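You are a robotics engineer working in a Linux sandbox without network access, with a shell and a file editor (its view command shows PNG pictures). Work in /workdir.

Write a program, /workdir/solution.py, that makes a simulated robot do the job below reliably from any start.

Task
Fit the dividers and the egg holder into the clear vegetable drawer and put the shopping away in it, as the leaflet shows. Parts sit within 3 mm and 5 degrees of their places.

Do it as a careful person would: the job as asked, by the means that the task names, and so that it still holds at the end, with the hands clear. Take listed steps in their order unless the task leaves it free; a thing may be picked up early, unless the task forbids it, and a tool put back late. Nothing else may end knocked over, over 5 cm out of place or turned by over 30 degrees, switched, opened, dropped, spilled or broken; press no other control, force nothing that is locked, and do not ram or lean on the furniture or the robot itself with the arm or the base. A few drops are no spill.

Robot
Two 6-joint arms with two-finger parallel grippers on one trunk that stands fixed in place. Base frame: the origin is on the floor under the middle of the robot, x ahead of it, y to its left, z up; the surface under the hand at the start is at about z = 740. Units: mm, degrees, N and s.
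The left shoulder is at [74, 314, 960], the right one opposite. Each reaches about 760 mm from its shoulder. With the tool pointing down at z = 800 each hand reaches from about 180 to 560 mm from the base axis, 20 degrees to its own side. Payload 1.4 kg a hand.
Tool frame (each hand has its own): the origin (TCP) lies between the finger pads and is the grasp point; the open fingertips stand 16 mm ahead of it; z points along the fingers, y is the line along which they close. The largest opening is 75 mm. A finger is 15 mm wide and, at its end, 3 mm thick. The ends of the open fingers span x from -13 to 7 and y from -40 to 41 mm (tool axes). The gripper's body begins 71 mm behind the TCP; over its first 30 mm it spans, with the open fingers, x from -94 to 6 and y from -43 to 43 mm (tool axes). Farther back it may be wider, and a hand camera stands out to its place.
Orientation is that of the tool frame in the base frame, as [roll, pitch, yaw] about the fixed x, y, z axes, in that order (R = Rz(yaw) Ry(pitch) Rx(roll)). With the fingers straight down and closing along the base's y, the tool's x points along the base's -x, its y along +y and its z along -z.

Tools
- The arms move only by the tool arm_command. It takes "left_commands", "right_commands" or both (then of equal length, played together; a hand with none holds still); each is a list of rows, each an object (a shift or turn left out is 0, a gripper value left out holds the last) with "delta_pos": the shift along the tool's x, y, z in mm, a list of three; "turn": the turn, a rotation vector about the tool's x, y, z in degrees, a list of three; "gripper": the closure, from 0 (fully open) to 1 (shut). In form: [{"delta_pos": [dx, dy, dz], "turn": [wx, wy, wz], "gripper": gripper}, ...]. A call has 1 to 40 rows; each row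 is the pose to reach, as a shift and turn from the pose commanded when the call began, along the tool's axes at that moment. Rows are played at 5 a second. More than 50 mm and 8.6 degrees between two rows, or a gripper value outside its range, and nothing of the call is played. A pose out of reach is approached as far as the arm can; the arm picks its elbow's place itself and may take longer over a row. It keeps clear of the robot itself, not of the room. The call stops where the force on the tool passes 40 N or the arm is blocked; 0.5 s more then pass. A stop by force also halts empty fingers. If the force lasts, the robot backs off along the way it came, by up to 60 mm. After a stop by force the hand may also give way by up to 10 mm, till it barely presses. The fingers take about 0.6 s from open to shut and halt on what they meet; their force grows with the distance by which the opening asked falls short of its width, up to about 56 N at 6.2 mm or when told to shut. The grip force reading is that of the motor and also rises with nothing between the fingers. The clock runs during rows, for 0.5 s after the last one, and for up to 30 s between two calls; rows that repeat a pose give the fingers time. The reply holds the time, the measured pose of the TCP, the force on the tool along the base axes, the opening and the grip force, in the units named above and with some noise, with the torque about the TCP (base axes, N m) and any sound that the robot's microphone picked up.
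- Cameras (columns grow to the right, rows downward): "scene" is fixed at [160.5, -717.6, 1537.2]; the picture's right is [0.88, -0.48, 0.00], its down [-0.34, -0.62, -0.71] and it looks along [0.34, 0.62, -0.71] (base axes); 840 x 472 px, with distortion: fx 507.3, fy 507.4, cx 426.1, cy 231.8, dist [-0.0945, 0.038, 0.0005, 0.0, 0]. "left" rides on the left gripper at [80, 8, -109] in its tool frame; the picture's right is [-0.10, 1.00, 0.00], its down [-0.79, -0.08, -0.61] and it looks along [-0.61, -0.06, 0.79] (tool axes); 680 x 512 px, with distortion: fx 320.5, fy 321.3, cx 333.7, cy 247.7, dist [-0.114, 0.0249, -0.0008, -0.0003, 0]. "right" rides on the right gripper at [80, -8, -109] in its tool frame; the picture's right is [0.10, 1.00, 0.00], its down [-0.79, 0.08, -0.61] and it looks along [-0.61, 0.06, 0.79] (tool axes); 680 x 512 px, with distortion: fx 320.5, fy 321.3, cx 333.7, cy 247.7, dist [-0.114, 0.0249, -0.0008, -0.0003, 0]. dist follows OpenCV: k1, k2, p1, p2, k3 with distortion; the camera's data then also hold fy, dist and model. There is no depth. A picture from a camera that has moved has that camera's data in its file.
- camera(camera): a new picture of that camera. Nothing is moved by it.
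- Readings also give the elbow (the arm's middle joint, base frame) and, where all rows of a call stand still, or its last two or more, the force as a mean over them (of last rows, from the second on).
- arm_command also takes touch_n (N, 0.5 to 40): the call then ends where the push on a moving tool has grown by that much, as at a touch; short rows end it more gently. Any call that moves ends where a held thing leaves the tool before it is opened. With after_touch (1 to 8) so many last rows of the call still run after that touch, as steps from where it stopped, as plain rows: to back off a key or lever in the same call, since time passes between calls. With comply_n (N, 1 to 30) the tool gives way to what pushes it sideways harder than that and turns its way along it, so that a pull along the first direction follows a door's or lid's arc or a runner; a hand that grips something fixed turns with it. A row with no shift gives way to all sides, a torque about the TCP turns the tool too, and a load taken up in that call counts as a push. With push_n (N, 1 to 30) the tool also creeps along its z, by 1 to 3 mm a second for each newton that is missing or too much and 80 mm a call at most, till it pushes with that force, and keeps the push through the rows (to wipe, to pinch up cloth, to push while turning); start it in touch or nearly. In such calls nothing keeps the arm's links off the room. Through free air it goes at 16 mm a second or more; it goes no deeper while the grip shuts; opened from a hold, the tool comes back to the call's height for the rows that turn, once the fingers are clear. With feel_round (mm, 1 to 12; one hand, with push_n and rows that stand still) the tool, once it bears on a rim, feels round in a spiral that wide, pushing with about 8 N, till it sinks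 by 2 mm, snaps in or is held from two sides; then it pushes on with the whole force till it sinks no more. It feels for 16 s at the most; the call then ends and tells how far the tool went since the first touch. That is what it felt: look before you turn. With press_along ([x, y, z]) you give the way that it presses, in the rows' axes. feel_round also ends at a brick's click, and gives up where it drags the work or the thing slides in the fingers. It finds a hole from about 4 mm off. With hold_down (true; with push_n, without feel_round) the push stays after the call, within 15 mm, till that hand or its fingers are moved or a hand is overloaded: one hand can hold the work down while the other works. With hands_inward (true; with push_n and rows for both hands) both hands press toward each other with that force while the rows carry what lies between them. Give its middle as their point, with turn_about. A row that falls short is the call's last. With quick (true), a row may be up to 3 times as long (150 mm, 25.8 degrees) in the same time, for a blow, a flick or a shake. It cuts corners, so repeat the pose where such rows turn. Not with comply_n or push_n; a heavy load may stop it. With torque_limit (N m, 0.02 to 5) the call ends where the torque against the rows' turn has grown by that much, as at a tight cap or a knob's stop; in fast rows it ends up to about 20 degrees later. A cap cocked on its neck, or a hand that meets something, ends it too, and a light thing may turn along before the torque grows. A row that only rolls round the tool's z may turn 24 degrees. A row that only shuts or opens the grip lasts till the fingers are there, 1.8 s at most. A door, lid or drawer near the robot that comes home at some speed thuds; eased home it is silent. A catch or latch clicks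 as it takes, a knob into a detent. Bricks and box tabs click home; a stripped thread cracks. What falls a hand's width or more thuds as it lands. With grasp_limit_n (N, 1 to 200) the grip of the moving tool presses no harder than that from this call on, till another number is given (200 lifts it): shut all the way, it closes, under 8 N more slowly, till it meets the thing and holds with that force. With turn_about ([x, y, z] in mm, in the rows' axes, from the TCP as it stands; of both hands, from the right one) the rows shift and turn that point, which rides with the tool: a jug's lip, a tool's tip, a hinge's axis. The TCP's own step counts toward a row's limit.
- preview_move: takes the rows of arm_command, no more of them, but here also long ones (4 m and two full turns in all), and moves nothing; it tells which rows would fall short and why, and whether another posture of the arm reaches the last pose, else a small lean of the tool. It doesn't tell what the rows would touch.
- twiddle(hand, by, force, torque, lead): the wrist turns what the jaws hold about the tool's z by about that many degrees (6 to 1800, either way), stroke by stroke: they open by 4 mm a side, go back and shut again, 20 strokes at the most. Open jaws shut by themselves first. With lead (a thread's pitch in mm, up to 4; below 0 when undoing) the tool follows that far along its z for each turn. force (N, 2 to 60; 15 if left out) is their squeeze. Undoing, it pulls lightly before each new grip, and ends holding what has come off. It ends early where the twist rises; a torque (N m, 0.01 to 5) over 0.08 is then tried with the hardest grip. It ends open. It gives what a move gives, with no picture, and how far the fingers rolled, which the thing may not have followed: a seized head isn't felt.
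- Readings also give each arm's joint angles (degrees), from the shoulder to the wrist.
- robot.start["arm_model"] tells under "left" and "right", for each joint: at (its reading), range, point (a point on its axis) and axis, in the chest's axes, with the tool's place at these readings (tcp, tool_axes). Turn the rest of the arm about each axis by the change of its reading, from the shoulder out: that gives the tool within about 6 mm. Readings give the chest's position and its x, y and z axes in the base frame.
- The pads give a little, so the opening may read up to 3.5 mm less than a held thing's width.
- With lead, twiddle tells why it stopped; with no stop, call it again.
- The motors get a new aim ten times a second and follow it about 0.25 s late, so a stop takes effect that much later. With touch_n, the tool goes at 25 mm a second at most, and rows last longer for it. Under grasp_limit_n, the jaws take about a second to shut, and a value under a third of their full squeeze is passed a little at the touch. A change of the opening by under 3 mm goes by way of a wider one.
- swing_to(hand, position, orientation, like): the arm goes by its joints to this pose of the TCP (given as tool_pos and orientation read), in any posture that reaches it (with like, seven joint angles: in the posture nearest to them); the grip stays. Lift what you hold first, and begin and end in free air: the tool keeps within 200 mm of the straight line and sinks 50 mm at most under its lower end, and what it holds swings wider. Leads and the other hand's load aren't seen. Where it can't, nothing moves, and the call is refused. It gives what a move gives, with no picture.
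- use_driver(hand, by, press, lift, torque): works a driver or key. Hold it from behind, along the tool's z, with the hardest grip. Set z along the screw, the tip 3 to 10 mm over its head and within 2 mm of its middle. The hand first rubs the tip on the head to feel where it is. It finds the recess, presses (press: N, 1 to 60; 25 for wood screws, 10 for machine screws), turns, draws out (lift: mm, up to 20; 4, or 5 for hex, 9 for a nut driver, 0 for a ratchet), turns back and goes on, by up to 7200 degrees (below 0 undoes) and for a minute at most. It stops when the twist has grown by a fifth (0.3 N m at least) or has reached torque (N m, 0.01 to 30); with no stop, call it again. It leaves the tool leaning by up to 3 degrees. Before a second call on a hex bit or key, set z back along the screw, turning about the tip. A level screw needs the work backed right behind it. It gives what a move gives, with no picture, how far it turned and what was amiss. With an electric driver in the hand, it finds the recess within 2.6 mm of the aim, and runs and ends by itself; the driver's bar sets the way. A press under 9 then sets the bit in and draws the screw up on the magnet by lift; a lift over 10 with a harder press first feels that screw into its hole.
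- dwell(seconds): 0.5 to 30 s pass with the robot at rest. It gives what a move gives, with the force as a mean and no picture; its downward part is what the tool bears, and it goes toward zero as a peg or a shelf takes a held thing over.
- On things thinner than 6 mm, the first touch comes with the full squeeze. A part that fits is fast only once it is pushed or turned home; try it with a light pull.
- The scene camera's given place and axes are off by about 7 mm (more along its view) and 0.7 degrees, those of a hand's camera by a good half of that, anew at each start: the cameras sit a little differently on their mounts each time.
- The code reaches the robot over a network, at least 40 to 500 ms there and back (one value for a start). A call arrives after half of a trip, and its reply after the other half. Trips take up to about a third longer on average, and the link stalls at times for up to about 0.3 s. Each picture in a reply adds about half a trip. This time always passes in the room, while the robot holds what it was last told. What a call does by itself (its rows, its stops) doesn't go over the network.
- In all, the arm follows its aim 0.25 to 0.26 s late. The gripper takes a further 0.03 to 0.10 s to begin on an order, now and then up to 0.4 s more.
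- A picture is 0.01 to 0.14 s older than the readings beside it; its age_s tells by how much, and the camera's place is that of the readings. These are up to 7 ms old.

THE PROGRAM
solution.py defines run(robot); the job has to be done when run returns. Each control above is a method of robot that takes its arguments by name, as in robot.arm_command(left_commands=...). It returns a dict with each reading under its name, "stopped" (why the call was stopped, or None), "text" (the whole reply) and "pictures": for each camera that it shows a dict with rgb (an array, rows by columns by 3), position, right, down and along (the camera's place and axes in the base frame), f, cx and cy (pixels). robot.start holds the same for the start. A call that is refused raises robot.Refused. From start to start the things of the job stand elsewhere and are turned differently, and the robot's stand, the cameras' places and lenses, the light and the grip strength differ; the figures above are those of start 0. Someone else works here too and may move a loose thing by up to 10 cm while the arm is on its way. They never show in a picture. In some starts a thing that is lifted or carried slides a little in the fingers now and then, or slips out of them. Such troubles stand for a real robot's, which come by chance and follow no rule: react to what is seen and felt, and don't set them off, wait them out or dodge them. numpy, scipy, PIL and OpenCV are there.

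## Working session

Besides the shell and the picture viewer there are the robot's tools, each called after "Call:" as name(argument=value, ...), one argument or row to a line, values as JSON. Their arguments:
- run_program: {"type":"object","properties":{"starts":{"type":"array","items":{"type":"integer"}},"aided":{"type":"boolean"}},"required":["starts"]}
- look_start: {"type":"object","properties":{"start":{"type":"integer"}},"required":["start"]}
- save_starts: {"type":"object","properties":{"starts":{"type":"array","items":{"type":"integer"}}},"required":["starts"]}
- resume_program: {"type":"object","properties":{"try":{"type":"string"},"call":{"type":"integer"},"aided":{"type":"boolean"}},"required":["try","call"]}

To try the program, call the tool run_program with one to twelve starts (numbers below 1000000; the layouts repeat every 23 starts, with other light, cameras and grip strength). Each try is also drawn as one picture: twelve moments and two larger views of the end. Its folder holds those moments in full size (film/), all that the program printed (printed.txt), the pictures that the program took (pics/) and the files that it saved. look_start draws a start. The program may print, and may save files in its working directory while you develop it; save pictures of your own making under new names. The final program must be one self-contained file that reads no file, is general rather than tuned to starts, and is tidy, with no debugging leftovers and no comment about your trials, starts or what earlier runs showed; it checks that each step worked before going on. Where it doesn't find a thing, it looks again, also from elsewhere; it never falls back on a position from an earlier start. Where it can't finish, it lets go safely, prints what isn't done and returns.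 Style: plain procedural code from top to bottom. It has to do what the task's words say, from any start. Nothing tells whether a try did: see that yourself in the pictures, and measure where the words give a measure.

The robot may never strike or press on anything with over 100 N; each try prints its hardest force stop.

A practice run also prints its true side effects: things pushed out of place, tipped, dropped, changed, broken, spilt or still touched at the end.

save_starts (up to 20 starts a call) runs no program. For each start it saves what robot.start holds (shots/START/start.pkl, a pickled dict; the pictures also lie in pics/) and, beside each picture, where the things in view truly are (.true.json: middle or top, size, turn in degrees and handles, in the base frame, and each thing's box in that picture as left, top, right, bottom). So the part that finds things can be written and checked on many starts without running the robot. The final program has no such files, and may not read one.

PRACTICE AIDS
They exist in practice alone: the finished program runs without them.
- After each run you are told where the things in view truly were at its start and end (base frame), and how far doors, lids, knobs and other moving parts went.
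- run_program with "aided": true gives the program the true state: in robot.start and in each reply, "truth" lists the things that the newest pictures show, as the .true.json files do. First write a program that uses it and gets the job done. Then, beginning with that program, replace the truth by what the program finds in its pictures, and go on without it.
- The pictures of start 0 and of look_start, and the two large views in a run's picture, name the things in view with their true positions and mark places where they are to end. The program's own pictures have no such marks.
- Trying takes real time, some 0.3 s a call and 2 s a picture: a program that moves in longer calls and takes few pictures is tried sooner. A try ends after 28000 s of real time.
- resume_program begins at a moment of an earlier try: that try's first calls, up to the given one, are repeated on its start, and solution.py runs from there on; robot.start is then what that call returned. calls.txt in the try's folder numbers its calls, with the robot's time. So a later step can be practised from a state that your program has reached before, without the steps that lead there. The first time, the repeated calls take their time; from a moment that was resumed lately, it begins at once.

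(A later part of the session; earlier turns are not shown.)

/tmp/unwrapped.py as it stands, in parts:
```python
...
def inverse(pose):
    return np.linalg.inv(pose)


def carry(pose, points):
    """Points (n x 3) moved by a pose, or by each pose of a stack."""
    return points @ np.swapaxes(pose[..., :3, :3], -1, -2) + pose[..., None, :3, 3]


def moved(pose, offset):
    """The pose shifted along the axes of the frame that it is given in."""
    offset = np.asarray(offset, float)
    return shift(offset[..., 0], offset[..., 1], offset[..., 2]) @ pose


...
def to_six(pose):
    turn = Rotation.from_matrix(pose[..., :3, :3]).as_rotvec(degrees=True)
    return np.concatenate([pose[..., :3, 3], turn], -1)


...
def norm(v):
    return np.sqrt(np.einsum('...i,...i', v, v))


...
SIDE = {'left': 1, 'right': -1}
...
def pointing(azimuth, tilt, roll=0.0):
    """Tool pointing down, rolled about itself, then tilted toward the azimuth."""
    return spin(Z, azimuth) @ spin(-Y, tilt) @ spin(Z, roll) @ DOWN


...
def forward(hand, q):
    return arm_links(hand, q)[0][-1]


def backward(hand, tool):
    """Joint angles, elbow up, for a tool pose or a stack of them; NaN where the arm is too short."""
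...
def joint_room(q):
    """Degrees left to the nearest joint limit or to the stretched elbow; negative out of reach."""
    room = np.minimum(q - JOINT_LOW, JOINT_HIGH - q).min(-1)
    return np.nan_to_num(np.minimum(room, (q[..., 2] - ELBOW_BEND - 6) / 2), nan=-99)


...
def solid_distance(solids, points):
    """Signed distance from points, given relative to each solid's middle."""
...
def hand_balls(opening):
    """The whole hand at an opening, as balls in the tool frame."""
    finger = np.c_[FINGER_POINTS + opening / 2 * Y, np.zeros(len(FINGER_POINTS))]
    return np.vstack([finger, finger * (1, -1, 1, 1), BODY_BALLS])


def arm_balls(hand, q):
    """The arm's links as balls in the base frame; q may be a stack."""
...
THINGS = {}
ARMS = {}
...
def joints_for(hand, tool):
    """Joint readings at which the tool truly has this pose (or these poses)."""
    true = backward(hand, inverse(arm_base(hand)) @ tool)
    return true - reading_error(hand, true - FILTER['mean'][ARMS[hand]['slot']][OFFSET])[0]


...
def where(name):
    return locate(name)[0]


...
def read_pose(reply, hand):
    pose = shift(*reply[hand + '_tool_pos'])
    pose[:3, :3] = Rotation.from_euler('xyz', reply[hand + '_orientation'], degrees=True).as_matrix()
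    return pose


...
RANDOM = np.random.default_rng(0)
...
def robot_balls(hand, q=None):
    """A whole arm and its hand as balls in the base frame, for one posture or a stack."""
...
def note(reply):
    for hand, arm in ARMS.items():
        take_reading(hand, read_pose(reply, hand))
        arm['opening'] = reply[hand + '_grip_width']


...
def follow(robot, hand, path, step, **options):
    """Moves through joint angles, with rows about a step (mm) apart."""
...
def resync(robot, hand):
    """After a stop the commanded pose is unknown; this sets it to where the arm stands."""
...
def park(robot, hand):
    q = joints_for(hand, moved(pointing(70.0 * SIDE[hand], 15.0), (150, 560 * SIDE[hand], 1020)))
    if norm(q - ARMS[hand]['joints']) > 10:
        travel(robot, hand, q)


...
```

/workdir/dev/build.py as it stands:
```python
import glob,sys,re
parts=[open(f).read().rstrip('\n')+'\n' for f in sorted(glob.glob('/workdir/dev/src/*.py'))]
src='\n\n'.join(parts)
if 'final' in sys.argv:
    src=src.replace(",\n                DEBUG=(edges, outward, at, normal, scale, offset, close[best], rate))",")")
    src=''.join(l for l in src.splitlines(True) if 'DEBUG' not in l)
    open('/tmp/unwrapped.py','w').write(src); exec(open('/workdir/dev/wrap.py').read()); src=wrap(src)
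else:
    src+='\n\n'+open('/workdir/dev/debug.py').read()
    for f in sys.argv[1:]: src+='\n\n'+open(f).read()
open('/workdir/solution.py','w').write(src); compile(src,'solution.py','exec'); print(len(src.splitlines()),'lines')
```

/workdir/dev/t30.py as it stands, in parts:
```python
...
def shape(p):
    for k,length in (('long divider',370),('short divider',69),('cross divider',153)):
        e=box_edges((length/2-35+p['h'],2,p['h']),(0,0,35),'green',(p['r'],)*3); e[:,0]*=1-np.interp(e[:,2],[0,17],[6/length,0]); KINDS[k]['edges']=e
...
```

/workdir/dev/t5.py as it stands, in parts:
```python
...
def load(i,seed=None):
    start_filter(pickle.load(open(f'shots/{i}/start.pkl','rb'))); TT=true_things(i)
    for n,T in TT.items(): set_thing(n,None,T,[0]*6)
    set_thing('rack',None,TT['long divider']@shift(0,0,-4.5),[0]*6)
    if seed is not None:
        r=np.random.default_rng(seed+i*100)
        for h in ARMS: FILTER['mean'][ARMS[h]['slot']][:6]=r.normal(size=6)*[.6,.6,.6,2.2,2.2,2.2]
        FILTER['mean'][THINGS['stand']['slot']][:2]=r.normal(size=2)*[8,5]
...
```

Call:
run_program(
  starts=[228],
  aided=true,
)

```text
start 228: the program ran to its end; ended at 41 s after 275 calls; force stops 0; side effects: none; picture: runs/036_start228/film.png
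truly, at the start (base frame, mm): vegetable drawer middle [537.0, 56.0, 782.0], turned -87.0 degrees; long divider middle [361.0, 53.0, 780.0], turned -93.0 degrees; cross divider middle [326.0, 190.0, 780.0], turned -93.0 degrees; cross divider middle [312.0, -79.0, 780.0], turned -93.0 degrees; short divider middle [319.0, 55.0, 780.0], turned -93.0 degrees; egg holder middle [436.0, 529.0, 765.0], turned -169.0 degrees; brown egg middle [549.0, 309.0, 779.0], turned -91.0 degrees; brown egg middle [689.0, 313.0, 768.0], turned -170.0 degrees; brown egg middle [445.0, 348.0, 768.0], turned -64.0 degrees; brown egg middle [610.0, 532.0, 768.0], turned 104.0 degrees; brown egg middle [694.0, 461.0, 768.0], turned 174.0 degrees; brown egg middle [617.0, 440.0, 779.0], turned -91.0 degrees; mandarin middle [662.0, -197.0, 760.0], turned 5.0 degrees; mandarin middle [581.0, -243.0, 760.0], turned -77.0 degrees; mandarin middle [731.0, -317.0, 760.0], turned -170.0 degrees; mandarin middle [276.0, -223.0, 760.0], turned 171.0 degrees
truly, at the end (base frame, mm): vegetable drawer middle [537.0, 56.0, 782.0], turned -87.0 degrees; long divider middle [361.0, 53.0, 780.0], turned -93.0 degrees; cross divider middle [326.0, 190.0, 780.0], turned -93.0 degrees; cross divider middle [312.0, -79.0, 780.0], turned -93.0 degrees; short divider middle [319.0, 55.0, 780.0], turned -93.0 degrees; egg holder middle [436.0, 529.0, 765.0], turned -169.0 degrees; brown egg middle [549.0, 309.0, 779.0], turned -91.0 degrees; brown egg middle [689.0, 313.0, 768.0], turned -170.0 degrees; brown egg middle [445.0, 348.0, 768.0], turned -64.0 degrees; brown egg middle [610.0, 532.0, 768.0], turned 104.0 degrees; brown egg middle [694.0, 461.0, 768.0], turned 174.0 degrees; brown egg middle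 [617.0, 440.0, 779.0], turned -91.0 degrees; mandarin middle [662.0, -197.0, 760.0], turned 5.0 degrees; mandarin middle [581.0, -243.0, 760.0], turned -77.0 degrees; mandarin middle [731.0, -317.0, 760.0], turned -170.0 degrees; mandarin middle [276.0, -223.0, 760.0], turned 171.0 degrees
tool [[  -0.86    0.46    0.24  271.75]
 [   0.39    0.88   -0.28 -218.04]
 [  -0.34   -0.15   -0.93  823.46]
 [   0.      0.      0.      1.  ]] [67. 62. 46. 51. 96. 39.]
at [ 271.68 -217.61  860.09] [ 270.52 -220.14  861.27]
    ['every row is in reach'] None ['stopped', 'text', 'every row is in reach', 'truth', 'pictures']
aim [ 272. -218.  843.] got [270.0, -215.7, 838.0] [66.8, 62.0, 0.0, 43.2, 54.7, 96.3, 39.7] [67. 62. 42. 55. 96. 39.]
    [] None ['stopped', 'text', 'truth', 'pictures']
aim [ 272. -218.  823.] got [271.1, -217.7, 824.9] [66.8, 61.8, 0.0, 46.8, 50.5, 96.3, 39.8] [67. 62. 46. 51. 96. 39.]
    [] None ['stopped', 'text', 'truth', 'pictures']
aim [ 272. -218.  813.] got [270.0, -218.0, 815.4] [66.9, 61.9, 0.0, 48.9, 48.2, 96.3, 39.8] [67. 63. 48. 49. 96. 39.]
    [] None ['stopped', 'text', 'truth', 'pictures']
aim [ 272. -218.  803.] got [270.4, -219.1, 808.9] [66.9, 62.3, 0.0, 49.6, 46.9, 96.3, 39.8] [67. 63. 49. 47. 96. 39.]
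    [] None ['stopped', 'text', 'truth', 'pictures']
aim [ 272. -218.  793.] got [271.3, -219.0, 798.4] [66.8, 63.0, 0.0, 50.6, 45.1, 96.3, 39.8] [67. 64. 50. 45. 96. 39.]
    [] None ['stopped', 'text', 'truth', 'pictures']
aim [ 272. -218.  853.] got [271.4, -217.0, 848.4]
    [] None ['stopped', 'text', 'truth', 'pictures']
not done: long divider, short divider, cross divider 1, cross divider 2, egg holder, egg 1, egg 2, egg 3, egg 4, egg 5, egg 6, mandarin 1, mandarin 2, mandarin 3, mandarin 4, rice cake 1, rice cake 2, radish 1, bottle 1, bottle 2
cpu 1 s, 91 MB, calls 5, views 0
```

```bash
cd /workdir; python3 - <<'E'
import pickle,re,collections,numpy as np
np.set_printoptions(suppress=True,precision=0,linewidth=200)
D=pickle.load(open('runs/036_start228/self.pkl','rb'))
c=collections.Counter(re.sub(r'[-\d.]+','#',t)[:300] for _,_,t in D)
for k,v in c.most_common(): print(v,k)
for p,q,t in [d for d in D if 'every row' not in d[2]][:8]: print(p[:3,3],q,t[:300])
E
```

```text
214 every row is in reach
35 left hand would fall short: row # (row #: the arm would meet the robot's body; short by # mm and # degrees; no clear posture reaches the last pose from here; it does with the tool turned by [#, #, #] degrees about the base axes)
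10 left hand would fall short: row # (row #: the arm would meet the robot's body; short by # mm and # degrees; no clear posture reaches the last pose from here)
1 left hand would fall short: row # (row #: the arm would meet the other arm; short by # mm and # degrees; no clear posture reaches the last pose from here; it does with the tool turned by [#, #, #] degrees about the base axes)
[ 272. -141.  812.] [ 64.  32. 121. -19. 103.  64.] left hand would fall short: row 1 (row 1: the arm would meet the robot's body; short by 33.0 mm and 5.0 degrees; no clear posture reaches the last pose from here; it does with the tool turned by [1.0, 12.0, -9.0] degrees about the base axes)
[206. -93. 772.] [ 65.  31. 124. -10.  77.  -4.] left hand would fall short: row 1 (row 1: the arm would meet the robot's body; short by 48.0 mm and 7.0 degrees; no clear posture reaches the last pose from here; it does with the tool turned by [-9.0, 23.0, -18.0] degrees about the base axes)
[213. -52. 779.] [ 67.  26. 124.  13. 106.  94.] left hand would fall short: row 1 (row 1: the arm would meet the robot's body; short by 14.0 mm and 3.0 degrees; no clear posture reaches the last pose from here; it does with the tool turned by [-7.0, 13.0, -5.0] degrees about the base axes)
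[ 238. -108.  795.] [ 72.  45.  86.  39. 117.  46.] left hand would fall short: row 1 (row 1: the arm would meet the robot's body; short by 15.0 mm and 1.0 degrees; no clear posture reaches the last pose from here; it does with the tool turned by [-5.0, 14.0, -3.0] degrees about the base axes)
[285. -40. 781.] [ 66.  33. 114.  13. 127.  58.] left hand would fall short: row 1 (row 1: the arm would meet the robot's body; short by 51.0 mm and 7.0 degrees; no clear posture reaches the last pose from here; it does with the tool turned by [1.0, 30.0, 1.0] degrees about the base axes)
[264. -67. 799.] [ 65.  25. 128.  -7. 115.  67.] left hand would fall short: row 1 (row 1: the arm would meet the robot's body; short by 36.0 mm and 5.0 degrees; no clear posture reaches the last pose from here; it does with the tool turned by [-1.0, 28.0, -12.0] degrees about the base axes)
[ 223. -196.  770.] [72. 61. 60. 43. 94. 19.] left hand would fall short: row 1 (row 1: the arm would meet the robot's body; short by 25.0 mm and 2.0 degrees; no clear posture reaches the last pose from here; it does with the tool turned by [-9.0, 11.0, -4.0] degrees about the base axes)
[ 270. -274.  821.] [ 71.  53.  75.  13. 109.  82.] left hand would fall short: row 1 (row 1: the arm would meet the robot's body; short by 5.0 mm and 1.0 degrees; no clear posture reaches the last pose from here; it does with the tool turned by [-2.0, 12.0, -9.0] degrees about the base axes)
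```

```bash
cd /workdir; cat > dev/x_self.py <<'E'
def do_job(robot):
    import json, re
    j = json.load(open('/workdir/runs/035_start228/pics/611_left.json'))
    cam = np.eye(4); cam[:3, :3] = np.array([j['right'], j['down'], j['along']]).T; cam[:3, 3] = j['position']
    tool = cam @ inverse(THINGS['left camera']['base'])
    park(robot, 'right')
    def show(reply):
        print('   ', [l[:400] for l in reply['text'].split('\n') if not re.match(r'(left|right|time|chest)[_ ]', l)], reply.get('stopped'))
    def rows_to(hand, tools):
        return [dict(delta_pos=six[:3].tolist(), turn=six[3:].tolist()) for six in to_six(inverse(ARMS[hand]['aim']) @ tools)]
    tool = moved(tool, (-45, 0, 0))
    follow(robot, 'left', [backward('left', moved(tool, (120, 150, 150)))], 40)
    follow(robot, 'left', [backward('left', moved(tool, (0, 0, 100)))], 40)
    tools = moved(tool, np.array([70, 40, 10, -10, -30, 0, 30, 60, 90])[:, None] * Z)
    for t in tools:
        reply = robot.arm_command(left_commands=rows_to('left', t[None]))
        ARMS['left']['aim'] = t
        print('aim', t[:3, 3].round(), 'got', reply['left_tool_pos'], reply['left_joint angles'], backward('left', t).round()); show(reply)
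    ARMS['left']['aim'] = read_pose(reply, 'left'); note(reply); resync(robot, 'left')
    follow(robot, 'left', [backward('left', moved(tool, (120, 250, 200)))], 40)
    data = []
    for hand, side in SIDE.items():
        if hand == 'right':
            follow(robot, 'left', [joints_for('left', moved(pointing(70.0, 15.0), (150, 560, 1020)))], 40)
        follow(robot, hand, [backward(hand, moved(pointing(-20.0 * side, 10), (380, 150 * side, 1000)))], 40)
        t0 = _time.time(); n = 0
        while n < 700 and _time.time() - t0 < 80:
            pose = moved(pointing(side * RANDOM.uniform(-110, 70), RANDOM.uniform(-30, 65), RANDOM.uniform(-100, 100)), RANDOM.uniform((190, -380, 755), (400, 500, 900)) * (1, side, 1))
            q = backward(hand, pose)
            if not joint_room(q) > 2: continue
            balls = robot_balls(hand, q)
            low = balls[balls[:, 2] - balls[:, 3] < 900][:]
            near = low[abs(low[:, 1]) < 290]
            if len(near) == 0 or (near[:, 0] - near[:, 3]).min() > 200: continue
            reply = robot.preview_move(**{hand + '_commands': rows_to(hand, pose[None])})
            data.append((hand, pose, q, reply['text'])); n += 1
    _pickle.dump(data, open('self.pkl', 'wb'))
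E
python3 dev/build.py dev/x_self.py
```

```text
2631 lines
```

Call:
run_program(
  starts=[228],
  aided=true,
)

```text
start 228: the program ran to its end; ended at 85 s after 810 calls; force stops 0; side effects: none; picture: runs/037_start228/film.png
truly, at the start (base frame, mm): vegetable drawer middle [537.0, 56.0, 782.0], turned -87.0 degrees; long divider middle [361.0, 53.0, 780.0], turned -93.0 degrees; cross divider middle [326.0, 190.0, 780.0], turned -93.0 degrees; cross divider middle [312.0, -79.0, 780.0], turned -93.0 degrees; short divider middle [319.0, 55.0, 780.0], turned -93.0 degrees; egg holder middle [436.0, 529.0, 765.0], turned -169.0 degrees; brown egg middle [549.0, 309.0, 779.0], turned -91.0 degrees; brown egg middle [689.0, 313.0, 768.0], turned -170.0 degrees; brown egg middle [445.0, 348.0, 768.0], turned -64.0 degrees; brown egg middle [610.0, 532.0, 768.0], turned 104.0 degrees; brown egg middle [694.0, 461.0, 768.0], turned 174.0 degrees; brown egg middle [617.0, 440.0, 779.0], turned -91.0 degrees; mandarin middle [662.0, -197.0, 760.0], turned 5.0 degrees; mandarin middle [581.0, -243.0, 760.0], turned -77.0 degrees; mandarin middle [731.0, -317.0, 760.0], turned -170.0 degrees; mandarin middle [276.0, -223.0, 760.0], turned 171.0 degrees
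truly, at the end (base frame, mm): vegetable drawer middle [537.0, 56.0, 782.0], turned -87.0 degrees; long divider middle [361.0, 53.0, 780.0], turned -93.0 degrees; cross divider middle [326.0, 190.0, 780.0], turned -93.0 degrees; cross divider middle [312.0, -79.0, 780.0], turned -93.0 degrees; short divider middle [319.0, 55.0, 780.0], turned -93.0 degrees; egg holder middle [436.0, 529.0, 765.0], turned -169.0 degrees; brown egg middle [549.0, 309.0, 779.0], turned -91.0 degrees; brown egg middle [689.0, 313.0, 768.0], turned -170.0 degrees; brown egg middle [445.0, 348.0, 768.0], turned -64.0 degrees; brown egg middle [610.0, 532.0, 768.0], turned 104.0 degrees; brown egg middle [694.0, 461.0, 768.0], turned 174.0 degrees; brown egg middle [617.0, 440.0, 779.0], turned -91.0 degrees; mandarin middle [662.0, -197.0, 760.0], turned 5.0 degrees; mandarin middle [581.0, -243.0, 760.0], turned -77.0 degrees; mandarin middle [731.0, -317.0, 760.0], turned -170.0 degrees; mandarin middle [276.0, -223.0, 760.0], turned 171.0 degrees
aim [ 227. -218.  893.] got [224.9, -216.1, 887.1] [71.5, 56.5, 0.0, 42.4, 61.8, 97.8, 43.9] [71. 56. 42. 61. 98. 44.]
    [] None
aim [ 227. -218.  863.] got [225.8, -216.3, 861.6] [71.4, 55.6, 0.0, 50.1, 54.6, 97.8, 43.9] [71. 56. 50. 54. 98. 44.]
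    [] None
aim [ 227. -218.  833.] got [225.4, -217.0, 835.6] [71.4, 55.8, 0.0, 55.7, 48.3, 97.9, 44.0] [71. 56. 55. 48. 98. 44.]
    [] None
aim [ 227. -218.  813.] got [225.9, -218.9, 817.6] [71.4, 57.0, 0.0, 57.6, 44.9, 97.9, 44.0] [71. 57. 58. 45. 98. 44.]
    [] None
aim [ 227. -218.  793.] got [227.0, -218.8, 797.2] [71.4, 58.5, 0.0, 59.6, 41.4, 97.8, 43.9] [71. 59. 60. 41. 98. 44.]
    [] None
aim [ 227. -218.  823.] got [225.4, -215.2, 815.8] [71.4, 57.2, 0.0, 57.4, 45.9, 97.8, 43.9] [71. 57. 57. 46. 98. 44.]
    [] None
aim [ 227. -218.  853.] got [226.5, -216.8, 848.8] [71.3, 55.6, 0.0, 53.1, 51.2, 97.8, 43.9] [71. 56. 52. 52. 98. 44.]
    [] None
aim [ 227. -218.  883.] got [226.4, -218.4, 881.0] [71.4, 55.4, 0.0, 46.1, 58.0, 97.8, 43.9] [71. 56. 45. 59. 98. 44.]
    [] None
aim [ 227. -218.  913.] got [226.2, -219.4, 916.4] [71.5, 56.7, 0.0, 35.8, 66.6, 97.8, 43.8] [71. 57. 35. 67. 98. 44.]
    [] None
not done: long divider, short divider, cross divider 1, cross divider 2, egg holder, egg 1, egg 2, egg 3, egg 4, egg 5, egg 6, mandarin 1, mandarin 2, mandarin 3, mandarin 4, rice cake 1, rice cake 2, radish 1, bottle 1, bottle 2
cpu 4 s, 92 MB, calls 8, views 0
```

```bash
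cd /workdir; cat > dev/t44.py <<'E'
__OFFLINE__=1
import glob,pickle,re,collections
for f in sorted(glob.glob('/workdir/dev/src/*.py')): exec(open(f).read())
exec(open('/workdir/dev/debug.py').read())
D=pickle.load(open('/workdir/runs/037_start228/self.pkl','rb'))+[('left',)+d for d in pickle.load(open('/workdir/runs/036_start228/self.pkl','rb'))]
print(len(D),collections.Counter(d[0] for d in D))
c=collections.Counter(re.sub(r'[-\d.]+','#',d[3])[10:260] for d in D)
for k,v in c.most_common(): print(v,k)
def balls_of(hand,q):
    b=hand_balls(75.); return np.vstack([np.c_[carry(forward(hand,q),b[:,:3]),b[:,3]],arm_balls(hand,q)])
s=pickle.load(open('/workdir/runs/037_start228/log.pkl','rb'))
E
cat >> dev/t44.py <<'E'
E=[d for d in D if 'every row' in d[3] or ("robot's body" in d[3] and 'no clear posture' in d[3])]
bad=np.array(['every row' not in d[3] for d in E]); print(bad.sum(),len(bad))
B=np.array([balls_of(d[0],d[2]) for d in E]); nh=len(hand_balls(75.))
pickle.dump((E,bad,B,nh),open('/tmp/self.pkl','wb'))
E
python3 dev/t44.py; sed -n '/^def hand_balls/,/^def [a-z_]*(/p' dev/src/*.py | head -30;  grep -n "BODY_BALLS =" -A8 dev/src/*.py
```

```text
1050 Counter({'left': 655, 'right': 395})
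721 is in reach
128 would fall short: row # (row #: the arm would meet the robot's body; short by # mm and # degrees; no clear posture reaches the last pose from here; it does with the tool turned by [#, #, #] degrees about the base axes)
117  would fall short: row # (row #: the arm would meet the robot's body; short by # mm and # degrees; no clear posture reaches the last pose from here; it does with the tool turned by [#, #, #] degrees about the base axes)
48 would fall short: row # (row #: the arm would meet the robot's body; short by # mm and # degrees; no clear posture reaches the last pose from here)
35  would fall short: row # (row #: the arm would meet the robot's body; short by # mm and # degrees; no clear posture reaches the last pose from here)
1 would fall short: row # (row #: the arm would meet the other arm; short by # mm and # degrees; no clear posture reaches the last pose from here; it does with the tool turned by [#, #, #] degrees about the base axes)
328 1049
def hand_balls(opening):
    """The whole hand at an opening, as balls in the tool frame."""
    finger = np.c_[FINGER_POINTS + opening / 2 * Y, np.zeros(len(FINGER_POINTS))]
    return np.vstack([finger, finger * (1, -1, 1, 1), BODY_BALLS])


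def arm_balls(hand, q):
dev/src/20_shapes.py:285:FINGER_POINTS, BODY_BALLS = finger_points(), body_balls()
dev/src/20_shapes.py-286-
dev/src/20_shapes.py-287-
dev/src/20_shapes.py-288-def hand_balls(opening):
dev/src/20_shapes.py-289-    """The whole hand at an opening, as balls in the tool frame."""
dev/src/20_shapes.py-290-    finger = np.c_[FINGER_POINTS + opening / 2 * Y, np.zeros(len(FINGER_POINTS))]
dev/src/20_shapes.py-291-    return np.vstack([finger, finger * (1, -1, 1, 1), BODY_BALLS])
dev/src/20_shapes.py-292-
dev/src/20_shapes.py-293-
```

View /workdir/runs/035_start228/film/07_1203s.png

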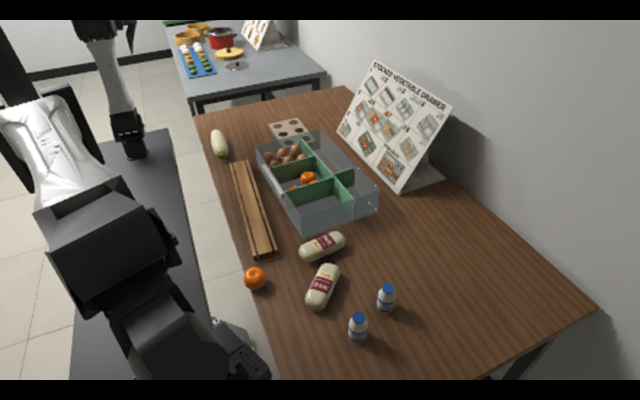

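```bash
cd /workdir; cat > dev/t45.py <<'E'
import pickle,numpy as np
from scipy.optimize import minimize
np.set_printoptions(suppress=True,precision=1,linewidth=200)
E,bad,B,nh=pickle.load(open('/tmp/self.pkl','rb'))
print(B.shape,nh)
def dist(p,balls):
    x0,z0,z1,y0=p
    c=np.array([(x0-200)/2,0,(z0+z1)/2]); h=np.array([(x0+200)/2,y0,(z0-z1)/2])
    d=abs(balls[...,:3]-c)-h
    return np.linalg.norm(np.maximum(d,0),axis=-1)+np.minimum(d.max(-1),0)-balls[...,3]
for label,sel in (('hand',np.r_[0:nh]),('hand+fore',np.r_[0:nh,nh+9:B.shape[1]])):
    b=B[:,sel][:,::1]
    b=b[:, np.r_[0:len(sel)-120:6,len(sel)-120:len(sel)]]
    def loss(p):
        d=dist(p,b).min(1); return np.logaddexp(0,np.where(bad,d,-d)/3).sum()
    best=min((minimize(loss,p0,method='Nelder-Mead',options=dict(maxfev=250)) for p0 in ([140,900,850,420],[150,890,600,420])),key=lambda r:r.fun)
    d=dist(best.x,b).min(1); print(label,best.x,best.fun,'errors',((d<0)!=bad).sum(),'bad with most room',np.sort(d[bad])[-12:],'good with least',np.sort(d[~bad])[:12])
E
time python3 dev/t45.py; sed -n '/^def body_balls/,/^FINGER_P/p' dev/src/20_shapes.py; sed -n '/^def room_solids/,/^def [a-z_]*(/p' dev/src/*.py;  sed -n '/^def solid_distance/,/^def [a-z_]*(/p' dev/src/*.py; grep -n "obstacles(" dev/src/*.py | cut -c1-170
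```

```text
(1049, 349, 4) 330
hand [164.6 855.4 760.8 407.3] 195.19010701920826 errors 47 bad with most room [12.1 13.5 16.7 17.1 18.3 19.6 26.2 26.4 28.9 31.4 39.8 49.8] good with least [-13.1 -10.3  -9.   -8.4  -6.5  -6.   -5.3  -4.5  -3.4  -2.7  -1.9  -1.5]
hand+fore [164.6 855.4 787.5 400.7] 195.61891545960987 errors 48 bad with most room [12.2 13.5 16.8 17.1 18.3 19.6 26.2 26.5 28.9 31.5 39.8 49.8] good with least [-13.1 -10.2  -9.   -8.3  -6.5  -6.   -5.2  -4.5  -3.3  -2.6  -1.9  -1.5]
def body_balls():
    """The gripper's rail, motor and camera, as balls (tool x, y, z and radius)."""
    camera = carry(shift(88.5, 0, -120) @ spin(Y, -37.7), np.stack(grid([-7, 7], [-14, 0, 14], [-7, 7]), -1))
    parts = [(*grid(span(-86, -5, 17), span(-32, 32, 17), [-79]), 14), (*grid([-44], [0], [-105, -125, -145, -165]), 32),
             (*grid(span(-10, 74, 12), [0], [-123]), 9), (*camera.T, 7)]
    return np.vstack([np.stack(np.broadcast_arrays(*part), -1) for part in parts])


FINGER_POINTS, BODY_BALLS = finger_points(), body_balls()
def room_solids(names, known=None):
    """The solids of these things: for each the pose of its middle in the base frame, and its row."""
    poses, rows = [np.zeros((0, 4, 4))], [np.zeros((0, 8))]
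    for name in names:
        solids = THINGS[name]['kind']['solids']
        poses.append(locate(name, known)[0] @ shift(*solids[:, :3].T))
        rows.append(solids)
    return np.concatenate(poses), np.concatenate(rows)


def hidden(points, eye, solids):
def solid_distance(solids, points):
    """Signed distance from points, given relative to each solid's middle."""
    corner, rounding = solids[..., 6], solids[..., 7]
    beyond = abs(points) - solids[..., 3:6]

    def rounded(a, b, radius):
        a, b = a + radius, b + radius
        return np.hypot(np.maximum(a, 0), np.maximum(b, 0)) + np.minimum(np.maximum(a, b), 0) - radius

    return rounded(rounded(beyond[..., 0], beyond[..., 1], corner), beyond[..., 2], rounding)


def kind_of(edges, solids, spots, period=0, rough=0.2):
dev/src/50_plan.py:52:def obstacles(*leave_out):
dev/src/50_plan.py:108:    poses, rows = obstacles(name, 'leaflet')
dev/src/50_plan.py:134:    order, around, best = np.argsort(before, None), obstacles(name), None
dev/src/50_plan.py:158:        picks = hand_cost(hand, tools, np.tile(widths + 8, len(held)), obstacles(name), lift,
dev/src/50_plan.py:184:    grip, pose, solids = GRIPS[sort_of(name)], where(name), obstacles()
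dev/src/50_plan.py:221:    cost = hand_cost(hand, moved(pose @ grasps, 3 * Z), none + FULL_OPEN, obstacles(name), none + 60, none + 40)
dev/src/50_plan.py:268:        room = np.minimum(clearance(tools, slim_hand(hand, ARMS[hand]['opening'] + 8), obstacles(name)),
dev/src/50_plan.py:269:                          clearance(moved(tools @ held, 6 * Z), thing_balls(name), obstacles(name)))
dev/src/50_plan.py:287:    room = np.array([clearance(tool[None], hand_balls(width + gap)[:-len(BODY_BALLS)], obstacles(name))[0] for gap in gaps])
dev/src/50_plan.py:308:    room = clearance(np.tile(np.eye(4), (len(q), 1, 1)), balls, obstacles(), 40)
dev/src/50_plan.py:377:        [point + sight[:, None] * span(45, 150, 3)[:, None], np.zeros((len(best), 36, 1))], -1), obstacles()) < 0
dev/src/55_places.py:97:    room = [clearance(where(parent) @ moved(poses, 8 * Z), balls, obstacles(name)) for poses in (releases, rests)]
dev/src/55_places.py:117:    target, (poses, rows) = (where(parent) @ seats)[:, :3, 3].mean(0), obstacles(name)
dev/src/55_places.py:126:        costs = np.r_[costs + 4, tight(clearance(holes, thing_balls(name), obstacles(name, 'carton'), 40) / 4 + 2)]
real	0m10.606s
user	0m10.696s
sys	0m0.040s
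```

```bash
cd /workdir; cat > dev/t45.py <<'E'
import pickle,re,numpy as np
from scipy.optimize import minimize
np.set_printoptions(suppress=True,precision=1,linewidth=200)
E,bad,B,nh=pickle.load(open('/tmp/self.pkl','rb'))
groups=dict(finger=np.r_[0:nh-59:4],rail=np.r_[nh-59:nh-24],motor=np.r_[nh-24:nh-20],bar=np.r_[nh-20:nh-12],cam=np.r_[nh-12:nh],fore=np.r_[nh+9:nh+16],wrist=np.r_[nh+16:nh+19])
print({k:set(B[0,v,3]) for k,v in groups.items()})
def dist(p,balls):
    x0,z0,z1,y0=p[:4]
    c=np.array([(x0-200)/2,0,(z0+z1)/2]); h=np.array([(x0+200)/2,y0,(z0-z1)/2])
    d=abs(balls[...,:3]-c)-h
    return np.linalg.norm(np.maximum(d,0),axis=-1)+np.minimum(d.max(-1),0)-balls[...,3]
Bs={k:B[:,v] for k,v in groups.items()}
def parts(p): return np.stack([dist(p,b).min(1)-m for b,m in zip(Bs.values(),[0,*p[4:8],-20,-10])],1)
def loss(p):
    d=parts(p).min(1); return np.logaddexp(0,np.where(bad,d,-d)/3).sum()+(p[4:]**2).sum()/500
best=min((minimize(loss,np.array(p0,float),method='Powell',options=dict(maxfev=700)) for p0 in ([150,860,800,420,5,5,5,10],[140,870,600,450,5,5,5,20])),key=lambda r:r.fun)
P=parts(best.x); d=P.min(1); print(best.x,best.fun,'errors',((d<0)!=bad).sum())
for k in np.flatnonzero(bad)[np.argsort(-d[bad])[:14]]: print('bad',E[k][0],P[k],E[k][1][:3,3],E[k][2],Bs['cam'][k,:,:3].mean(0),re.findall(r'short by [\d.]+',E[k][3]))
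for k in np.flatnonzero(~bad)[np.argsort(d[~bad])[:6]]: print('good',P[k],E[k][1][:3,3],E[k][2],Bs['cam'][k,:,:3].mean(0))
E
time python3 dev/t45.py
```

```text
{'finger': {np.float64(0.0)}, 'rail': {np.float64(0.0), np.float64(14.0)}, 'motor': {np.float64(32.0)}, 'bar': {np.float64(9.0)}, 'cam': {np.float64(7.0)}, 'fore': {np.float64(48.0)}, 'wrist': {np.float64(42.0)}}
[165.4 861.8 667.6 414.   -6.3  -0.1   0.1  -8.8] 166.86912198548293 errors 44
bad left [ 46.   74.7 105.2  86.5  75.  224.4 147.7] [219.1 262.5 884.2] [ 38.9 -19.3 145.4  49.7 123.8  36.7] [ 90.5 223.9 949.2] ['short by 15.0']
bad right [ 38.1  65.8  91.1  87.1  81.  209.6 138.2] [ 214.2 -270.6  849.2] [ 17.3 -15.4 148.1  40.7 100.1  15.4] [ 107.6 -257.5  952.7] ['short by 29.0']
bad right [ 38.1  65.3  93.6  42.8  31.4 173.  133.4] [ 235.3 -308.8  882.5] [ -1.4 -67.1 167.4  33.   96.6  19.6] [  94.9 -262.1  901.3] ['short by 65.0']
bad right [ 30.4  60.7  91.6  99.5  94.  203.  134.1] [ 206.6 -193.6  862.4] [  6.2  -9.5 147.4  38.1  60.4  11.8] [ 117.6 -247.   969.4] ['short by 9.0']
bad right [ 24.6  73.2  98.1 103.7  96.3 223.5 149.3] [ 199.  -300.8  870.7] [-15.3 -25.2 149.4  47.8  74.8 -10.4] [  88.4 -319.   969. ] ['short by 59.0']
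bad right [ 20.6  59.3  89.1  67.6  56.  203.6 135.2] [ 227.6 -248.8  872.3] [ 37.1 -41.  159.9  31.7 110.1  -4.4] [ 100.2 -301.5  929.2] ['short by 47.0']
bad right [ 15.1  43.   71.4  66.8  63.4 185.8 116.4] [ 209.9 -277.1  821.9] [ 10.   -9.9 151.5  33.3  88.5 -10.2] [ 117.4 -312.5  933.4] ['short by 39.0']
bad left [ 14.9  37.2  75.3  69.3  58.1 189.6 113.4] [229.6 271.6 862.9] [ 42.2 -17.8 153.2  35.6 126.9  11.2] [ 98.5 274.7 933.9] ['short by 42.0']
bad right [ 14.8  32.5  56.4  58.5  53.1 175.6 104.3] [ 194.2 -241.6  818.9] [ 15.1 -16.3 156.9  29.9  86.2  13.7] [  89.8 -256.3  924.4] ['short by 53.0']
bad left [ 12.5  98.8 115.5 134.5 131.5 246.  171.4] [192.  309.5 888.1] [ -7.3 -23.3 143.5  55.6  90.9  13.1] [ 101.   275.8 1001.3] ['short by 34.0']
bad left [ 11.4  25.8  56.7  63.4  54.1 157.9  80.6] [206. 360. 870.] [ 30.2  -4.6 154.2  42.3 144.   20.9] [ 86.1 296.  931.2] ['short by 75.0']
bad right [  9.7  24.7  56.2  42.4  33.5 166.4  97.4] [ 219.8 -275.5  819.7] [ -5.3 -25.1 163.4  21.7  81.1  18. ] [ 100.1 -255.9  906.4] ['short by 34.0']
bad right [  9.8  36.8  59.7  19.8   9.6 166.7 102.3] [ 218.8 -242.6  838. ] [  8.2 -47.5 170.2  22.   75.7  -9.5] [  90.1 -305.4  879.5] ['short by 60.0']
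bad left [ 16.5  29.2  57.1  17.7   6.6 174.6  99.5] [ 226.  -223.2  837.5] [ 79.   56.   57.6  50.4 126.   80.8] [  82.3 -224.5  877.5] ['short by 26.0']
good [34.7 40.6 30.   4.1 -5.  98.6 32.3] [276.2 114.3 766. ] [ 59.5  27.6 133.   10.6 122.3  -4.7] [173.7 173.9 856.4]
good [ -4.8  37.6  61.8 105.9 150.5 190.5 117.8] [190.3  29.4 865.7] [ 80.3  40.   82.7  78.9 100.4 -94.1] [263.8  73.  987.8]
good [  1.1   9.4  17.6   8.2  -3.5 117.6  51.8] [ 257.3 -212.5  810.6] [ 50.9 -10.1 171.3 -14.5 118.7 -28.2] [ 156.6 -303.3  872.5]
good [ -2.9  23.6  58.7  64.4  64.8 173.6 103.6] [ 202.1 -231.1  809.3] [ 10.4  -2.2 150.6  33.4  86.8  48.3] [ 137.5 -182.7  934.6]
good [ -2.5  60.4  71.3 118.1 134.7 206.2 130.2] [208.6 -46.4 858.1] [ 70.   43.7  73.8  71.2  88.3 -36.7] [243.8  22.1 985.8]
good [ -2.3  48.2  66.  101.1 114.2 183.1 117.1] [ 216.1 -134.8  868.4] [ 59.2 -35.  163.   18.9  92.2 -78.6] [ 244.7 -247.4  962. ]
real	0m13.489s
user	0m12.278s
sys	0m1.344s
```

```bash
cd /workdir; cat > dev/x_self.py <<'E'
def do_job(robot):
    import json, re
    park(robot, 'right')
    def show(reply):
        print('   ', [l[:400] for l in reply['text'].split('\n') if not re.match(r'(left|right|time|chest)[_ ]', l)], reply.get('stopped'))
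    def rows_to(hand, tools):
        return [dict(delta_pos=six[:3].tolist(), turn=six[3:].tolist()) for six in to_six(inverse(ARMS[hand]['aim']) @ tools)]
    def go(tools):
        reply = robot.arm_command(left_commands=rows_to('left', tools))
        ARMS['left']['aim'] = tools[-1]
        print('aim', tools[-1][:3, 3].round(), 'got', reply['left_tool_pos'], reply['left_orientation']); show(reply)
        return reply
    tool = moved(pointing(0.0, 20.0), (230, -100, 800))
    follow(robot, 'left', [backward('left', moved(tool, (80, 150, 200)))], 40)
    follow(robot, 'left', [backward('left', moved(tool, (0, 0, 80)))], 40)
    go(moved(tool, np.array([60, 40])[:, None] * Z))
    go(moved(tool, np.array([20, 0, -20, -20])[:, None] * Z))
    go(moved(tool, np.array([-20, -20])[:, None] * Z))
    reply = go(moved(tool, np.array([0, 20, 40, 60, 80, 80])[:, None] * Z))
    ARMS['left']['aim'] = read_pose(reply, 'left'); note(reply); resync(robot, 'left')
    # out of reach
    tool = moved(pointing(0.0, 20.0), (500, 300, 1000))
    follow(robot, 'left', [backward('left', tool)], 40)
    go(moved(tool, np.array([40, 80, 120, 160, 200, 200])[:, None] * X))
    reply = go(moved(tool, np.array([160, 120, 80, 40, 0, 0])[:, None] * X))
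    ARMS['left']['aim'] = read_pose(reply, 'left'); note(reply); resync(robot, 'left')
E
python3 dev/build.py dev/x_self.py; sed -n 85,135p dev/src/55_places.py
```

```text
2620 lines
    seats = seats[free][:1] if sort == 'rice cake' else seats[free]
    if sort == 'egg':
        seat, up = grid(range(len(seats)), [4, 7])
        rests = seats[seat.astype(int)]
        return dict(parent=parent, rests=rests, releases=moved(rests, up[:, None] * Z), costs=(up - 4) / 1.5)
    if sort not in LEEWAY:
        return dict(parent=parent, rests=seats, releases=seats, costs=np.zeros(len(seats)))
    seat, x, y, up, roll = grid(range(len(seats)), *LEEWAY[sort])
    rests, balls, axis = shift(x, y, 0) @ seats[seat.astype(int)], thing_balls(name), middle_of(name)[2, 3]
    releases = rests @ shift(0, 0, axis) @ spin(X, roll) @ shift(0, 0, -axis)
    lowest = carry(releases, balls[:, :3])[..., 2].min(1)
    releases = moved(releases, (lowest[np.argmin(abs(roll))] - lowest + up + 1.2)[:, None] * Z)
    room = [clearance(where(parent) @ moved(poses, 8 * Z), balls, obstacles(name)) for poses in (releases, rests)]
    costs = tight(np.minimum(room[0] + 1, room[1] + 4)) + (x * x + y * y) / 50 + up / 5 + (roll / 18) ** 2
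    return dict(parent=parent, rests=rests, releases=releases, costs=costs)


def one_goal(pose):
    return dict(parent=None, rests=pose[None], releases=pose[None], costs=np.zeros(1))


def carton_holes():
    return shift(*np.array(CARTON_HOLES).T, EGG_SEAT)


def stopovers(name):
    """Goals on the table, or in the carton, from which the thing can be taken anew with a better grip.
    What has toppled and can't be stood up at once is laid down, best with its top toward the robot.
    A divider goes back to the rack."""
    if name in RACK_PLACES:
        return one_goal(where('rack') @ shift(*RACK_PLACES[name], RACK_FLOOR))
    parent, seats = seats_of(name)
    target, (poses, rows) = (where(parent) @ seats)[:, :3, 3].mean(0), obstacles(name)
    turns = span(-90, 90, 45) if THINGS[name]['kind']['period'] else [0]
    rests = on_table(*grid(span(240, 720, 20), span(-660, 560, 20), turns))
    balls = thing_balls(name, 22)
    rests = rests[~near_edge(carry(rests, balls[:, :3])).any(1)]
    costs = tight(clearance(moved(rests, 100 * Z), balls, (moved(poses, 100 * Z), rows), 45) / 4 - 4)
    if sort_of(name) == 'egg' and 'carton' in shaped_things():
        holes = where('carton') @ carton_holes()
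        rests = np.vstack([rests, holes])
        costs = np.r_[costs + 4, tight(clearance(holes, thing_balls(name), obstacles(name, 'carton'), 40) / 4 + 2)]
    if not is_toppled(name):
        costs[norm(rests[:, :3, 3] - where(name)[:3, 3]) < 30] = np.inf
    costs = np.array([costs + ((norm((rests[:, :3, 3] - shoulder)[:, :2]) - 400) / 90) ** 2
                      + (max(norm((target - shoulder)[:2]) - 480, 0) / 60) ** 2 for shoulder in SHOULDER.values()])
    best = np.unique(np.argsort(costs)[:, :25])
    rests, costs = rests[best], costs[:, best].min(0) - costs.min()
    if is_toppled(name):
        flat = np.flatnonzero(rests[:, 2, 3] == TABLE_Z)[::4]
        yaws = np.arange(0, 360, 45.0)
```

Call:
run_program(
  starts=[228],
  aided=true,
)

```text
start 228: the program ran to its end; ended at 27 s after 15 calls; force stops 0; side effects: none; picture: runs/038_start228/film.png
truly, at the start (base frame, mm): vegetable drawer middle [537.0, 56.0, 782.0], turned -87.0 degrees; long divider middle [361.0, 53.0, 780.0], turned -93.0 degrees; cross divider middle [326.0, 190.0, 780.0], turned -93.0 degrees; cross divider middle [312.0, -79.0, 780.0], turned -93.0 degrees; short divider middle [319.0, 55.0, 780.0], turned -93.0 degrees; egg holder middle [436.0, 529.0, 765.0], turned -169.0 degrees; brown egg middle [549.0, 309.0, 779.0], turned -91.0 degrees; brown egg middle [689.0, 313.0, 768.0], turned -170.0 degrees; brown egg middle [445.0, 348.0, 768.0], turned -64.0 degrees; brown egg middle [610.0, 532.0, 768.0], turned 104.0 degrees; brown egg middle [694.0, 461.0, 768.0], turned 174.0 degrees; brown egg middle [617.0, 440.0, 779.0], turned -91.0 degrees; mandarin middle [662.0, -197.0, 760.0], turned 5.0 degrees; mandarin middle [581.0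, -243.0, 760.0], turned -77.0 degrees; mandarin middle [731.0, -317.0, 760.0], turned -170.0 degrees; mandarin middle [276.0, -223.0, 760.0], turned 171.0 degrees
truly, at the end (base frame, mm): vegetable drawer middle [537.0, 56.0, 782.0], turned -87.0 degrees; long divider middle [361.0, 53.0, 780.0], turned -93.0 degrees; cross divider middle [326.0, 190.0, 780.0], turned -93.0 degrees; cross divider middle [312.0, -79.0, 780.0], turned -93.0 degrees; short divider middle [319.0, 55.0, 780.0], turned -93.0 degrees; egg holder middle [436.0, 529.0, 765.0], turned -169.0 degrees; brown egg middle [549.0, 309.0, 779.0], turned -91.0 degrees; brown egg middle [689.0, 313.0, 768.0], turned -170.0 degrees; brown egg middle [445.0, 348.0, 768.0], turned -64.0 degrees; brown egg middle [610.0, 532.0, 768.0], turned 104.0 degrees; brown egg middle [694.0, 461.0, 768.0], turned 174.0 degrees; brown egg middle [617.0, 440.0, 779.0], turned -91.0 degrees; mandarin middle [662.0, -197.0, 760.0], turned 5.0 degrees; mandarin middle [581.0, -243.0, 760.0], turned -77.0 degrees; mandarin middle [731.0, -317.0, 760.0], turned -170.0 degrees; mandarin middle [276.0, -223.0, 760.0], turned 171.0 degrees
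aim [ 230. -100.  840.] got [229.7, -99.9, 844.0] [-179.8, 20.0, -179.7]
    [] None
aim [ 230. -100.  780.] got [230.4, -101.2, 796.0] [-179.7, 20.1, -179.7]
    [] None
aim [ 230. -100.  780.] got [230.3, -101.1, 796.0] [-179.7, 20.1, -179.7]
    [] None
aim [ 230. -100.  880.] got [229.1, -98.5, 887.4] [179.3, 19.7, 179.8]
    [] None
aim [ 700.  300. 1000.] got [553.9, 299.9, 993.4] [-179.8, 19.2, -180.0]
    [] None
aim [ 500.  300. 1000.] got [356.2, 301.6, 999.5] [-179.9, 19.6, 179.9]
    [] None
not done: long divider, short divider, cross divider 1, cross divider 2, egg holder, egg 1, egg 2, egg 3, egg 4, egg 5, egg 6, mandarin 1, mandarin 2, mandarin 3, mandarin 4, rice cake 1, rice cake 2, radish 1, bottle 1, bottle 2
cpu 0 s, 90 MB, calls 5, views 0
```

```bash
cd /workdir; cat > dev/t46.py <<'E'
__OFFLINE__=1
import glob,pickle,re,collections
for f in sorted(glob.glob('/workdir/dev/src/*.py')): exec(open(f).read())
exec(open('/workdir/dev/debug.py').read())
hb=hand_balls(60.)[np.r_[0:274:6,274:330]]
def stand(tools):
    p=carry(tools,hb[:,:3])
    plate=solid_distance(np.array([0,0,0,165,414,100,0,0.]),p-(0,0,762))-hb[:,3]
    col=np.min([solid_distance(np.array([0,0,0,55,55,80,55,0.]),p-(60,300*s,930)) for s in (1,-1)],0)-hb[:,3]
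    return plate.min(-1),col.min(-1)
rows=[];near=[]
for f in sorted(glob.glob('/workdir/runs/02[3569]_*/log.pkl')+glob.glob('/workdir/runs/034_*/log.pkl')):
    L=pickle.load(open(f,'rb')); run=f.split('/')[-2]
    per={'left':[],'right':[]}
    for m in L['moves']:
        if m['step'] in (28,40):
            six=to_six(inverse(forward(m['hand'],m['path'][-1]))@forward(m['hand'],m['q'])); e=norm(six*(1,1,1,2,2,2))
            rows.append((e,m['load'])); per[m['hand']].append(e)
            if e>14: print('   travel miss',run,m['hand'],m['play'],round(e),m['load'],m['path'][-1].round())
    for k,p in enumerate(L['plays']):
        a,b=stand(p['tools']); 
        if min(a.min(),b.min())<25: near.append((run,k,p['hand'],a.min().round(),b.min().round(),p['tools'][-1][:3,3].round()))
rows=np.array(rows); print(len(rows),np.percentile(rows[:,0],[50,90,99,99.9,100]))
print(len(near)); seen=set()
for n in near:
    if (n[0],n[1]//10) not in seen: print(n); seen.add((n[0],n[1]//10))
E
time python3 dev/t46.py | cut -c1-170 | tail -60
```

```text
   travel miss 025_start102 right 61 14 0.1 [ 18.  62.  31.  85.  69. -72.]
   travel miss 025_start97 right 349 18 0.0 [-16.  43.  64.  38.  92.   3.]
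   travel miss 025_start99 right 81 14 0.02 [ 7. 52. 50. 55. 91. 11.]
   travel miss 029_start151 right 57 27 0.1 [ 20.  56.  43.  74.  61. -71.]
4115 [ 2.16  4.21  7.29 13.04 27.36]
54
('023_start70', 133, 'left', np.float64(23.0), np.float64(80.0), array([ 239., -173.,  825.]))
('023_start70', 381, 'left', np.float64(25.0), np.float64(75.0), array([242., 356., 766.]))
('025_start104', 73, 'right', np.float64(25.0), np.float64(128.0), array([246., -65., 805.]))
('025_start104', 114, 'right', np.float64(21.0), np.float64(92.0), array([ 241., -205.,  825.]))
('025_start95', 292, 'right', np.float64(24.0), np.float64(72.0), array([ 256., -354.,  786.]))
('025_start95', 361, 'left', np.float64(86.0), np.float64(24.0), array([196., 289., 960.]))
('026_start106', 65, 'right', np.float64(20.0), np.float64(172.0), array([236.,  75., 834.]))
('026_start107', 394, 'left', np.float64(19.0), np.float64(82.0), array([261., 327., 813.]))
('026_start108', 338, 'right', np.float64(16.0), np.float64(66.0), array([ 275., -374.,  764.]))
('026_start108', 340, 'right', np.float64(18.0), np.float64(67.0), array([ 277., -374.,  766.]))
('026_start109', 104, 'right', np.float64(24.0), np.float64(75.0), array([ 239., -292.,  815.]))
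('026_start125', 62, 'right', np.float64(22.0), np.float64(118.0), array([238., -99., 823.]))
('026_start125', 85, 'right', np.float64(24.0), np.float64(170.0), array([239.,  35., 820.]))
('026_start125', 107, 'right', np.float64(21.0), np.float64(79.0), array([ 237., -233.,  822.]))
('026_start125', 110, 'right', np.float64(21.0), np.float64(81.0), array([ 238., -232.,  802.]))
('029_start139', 165, 'left', np.float64(24.0), np.float64(81.0), array([ 240., -172.,  825.]))
real	0m9.897s
user	0m6.809s
sys	0m1.109s
```

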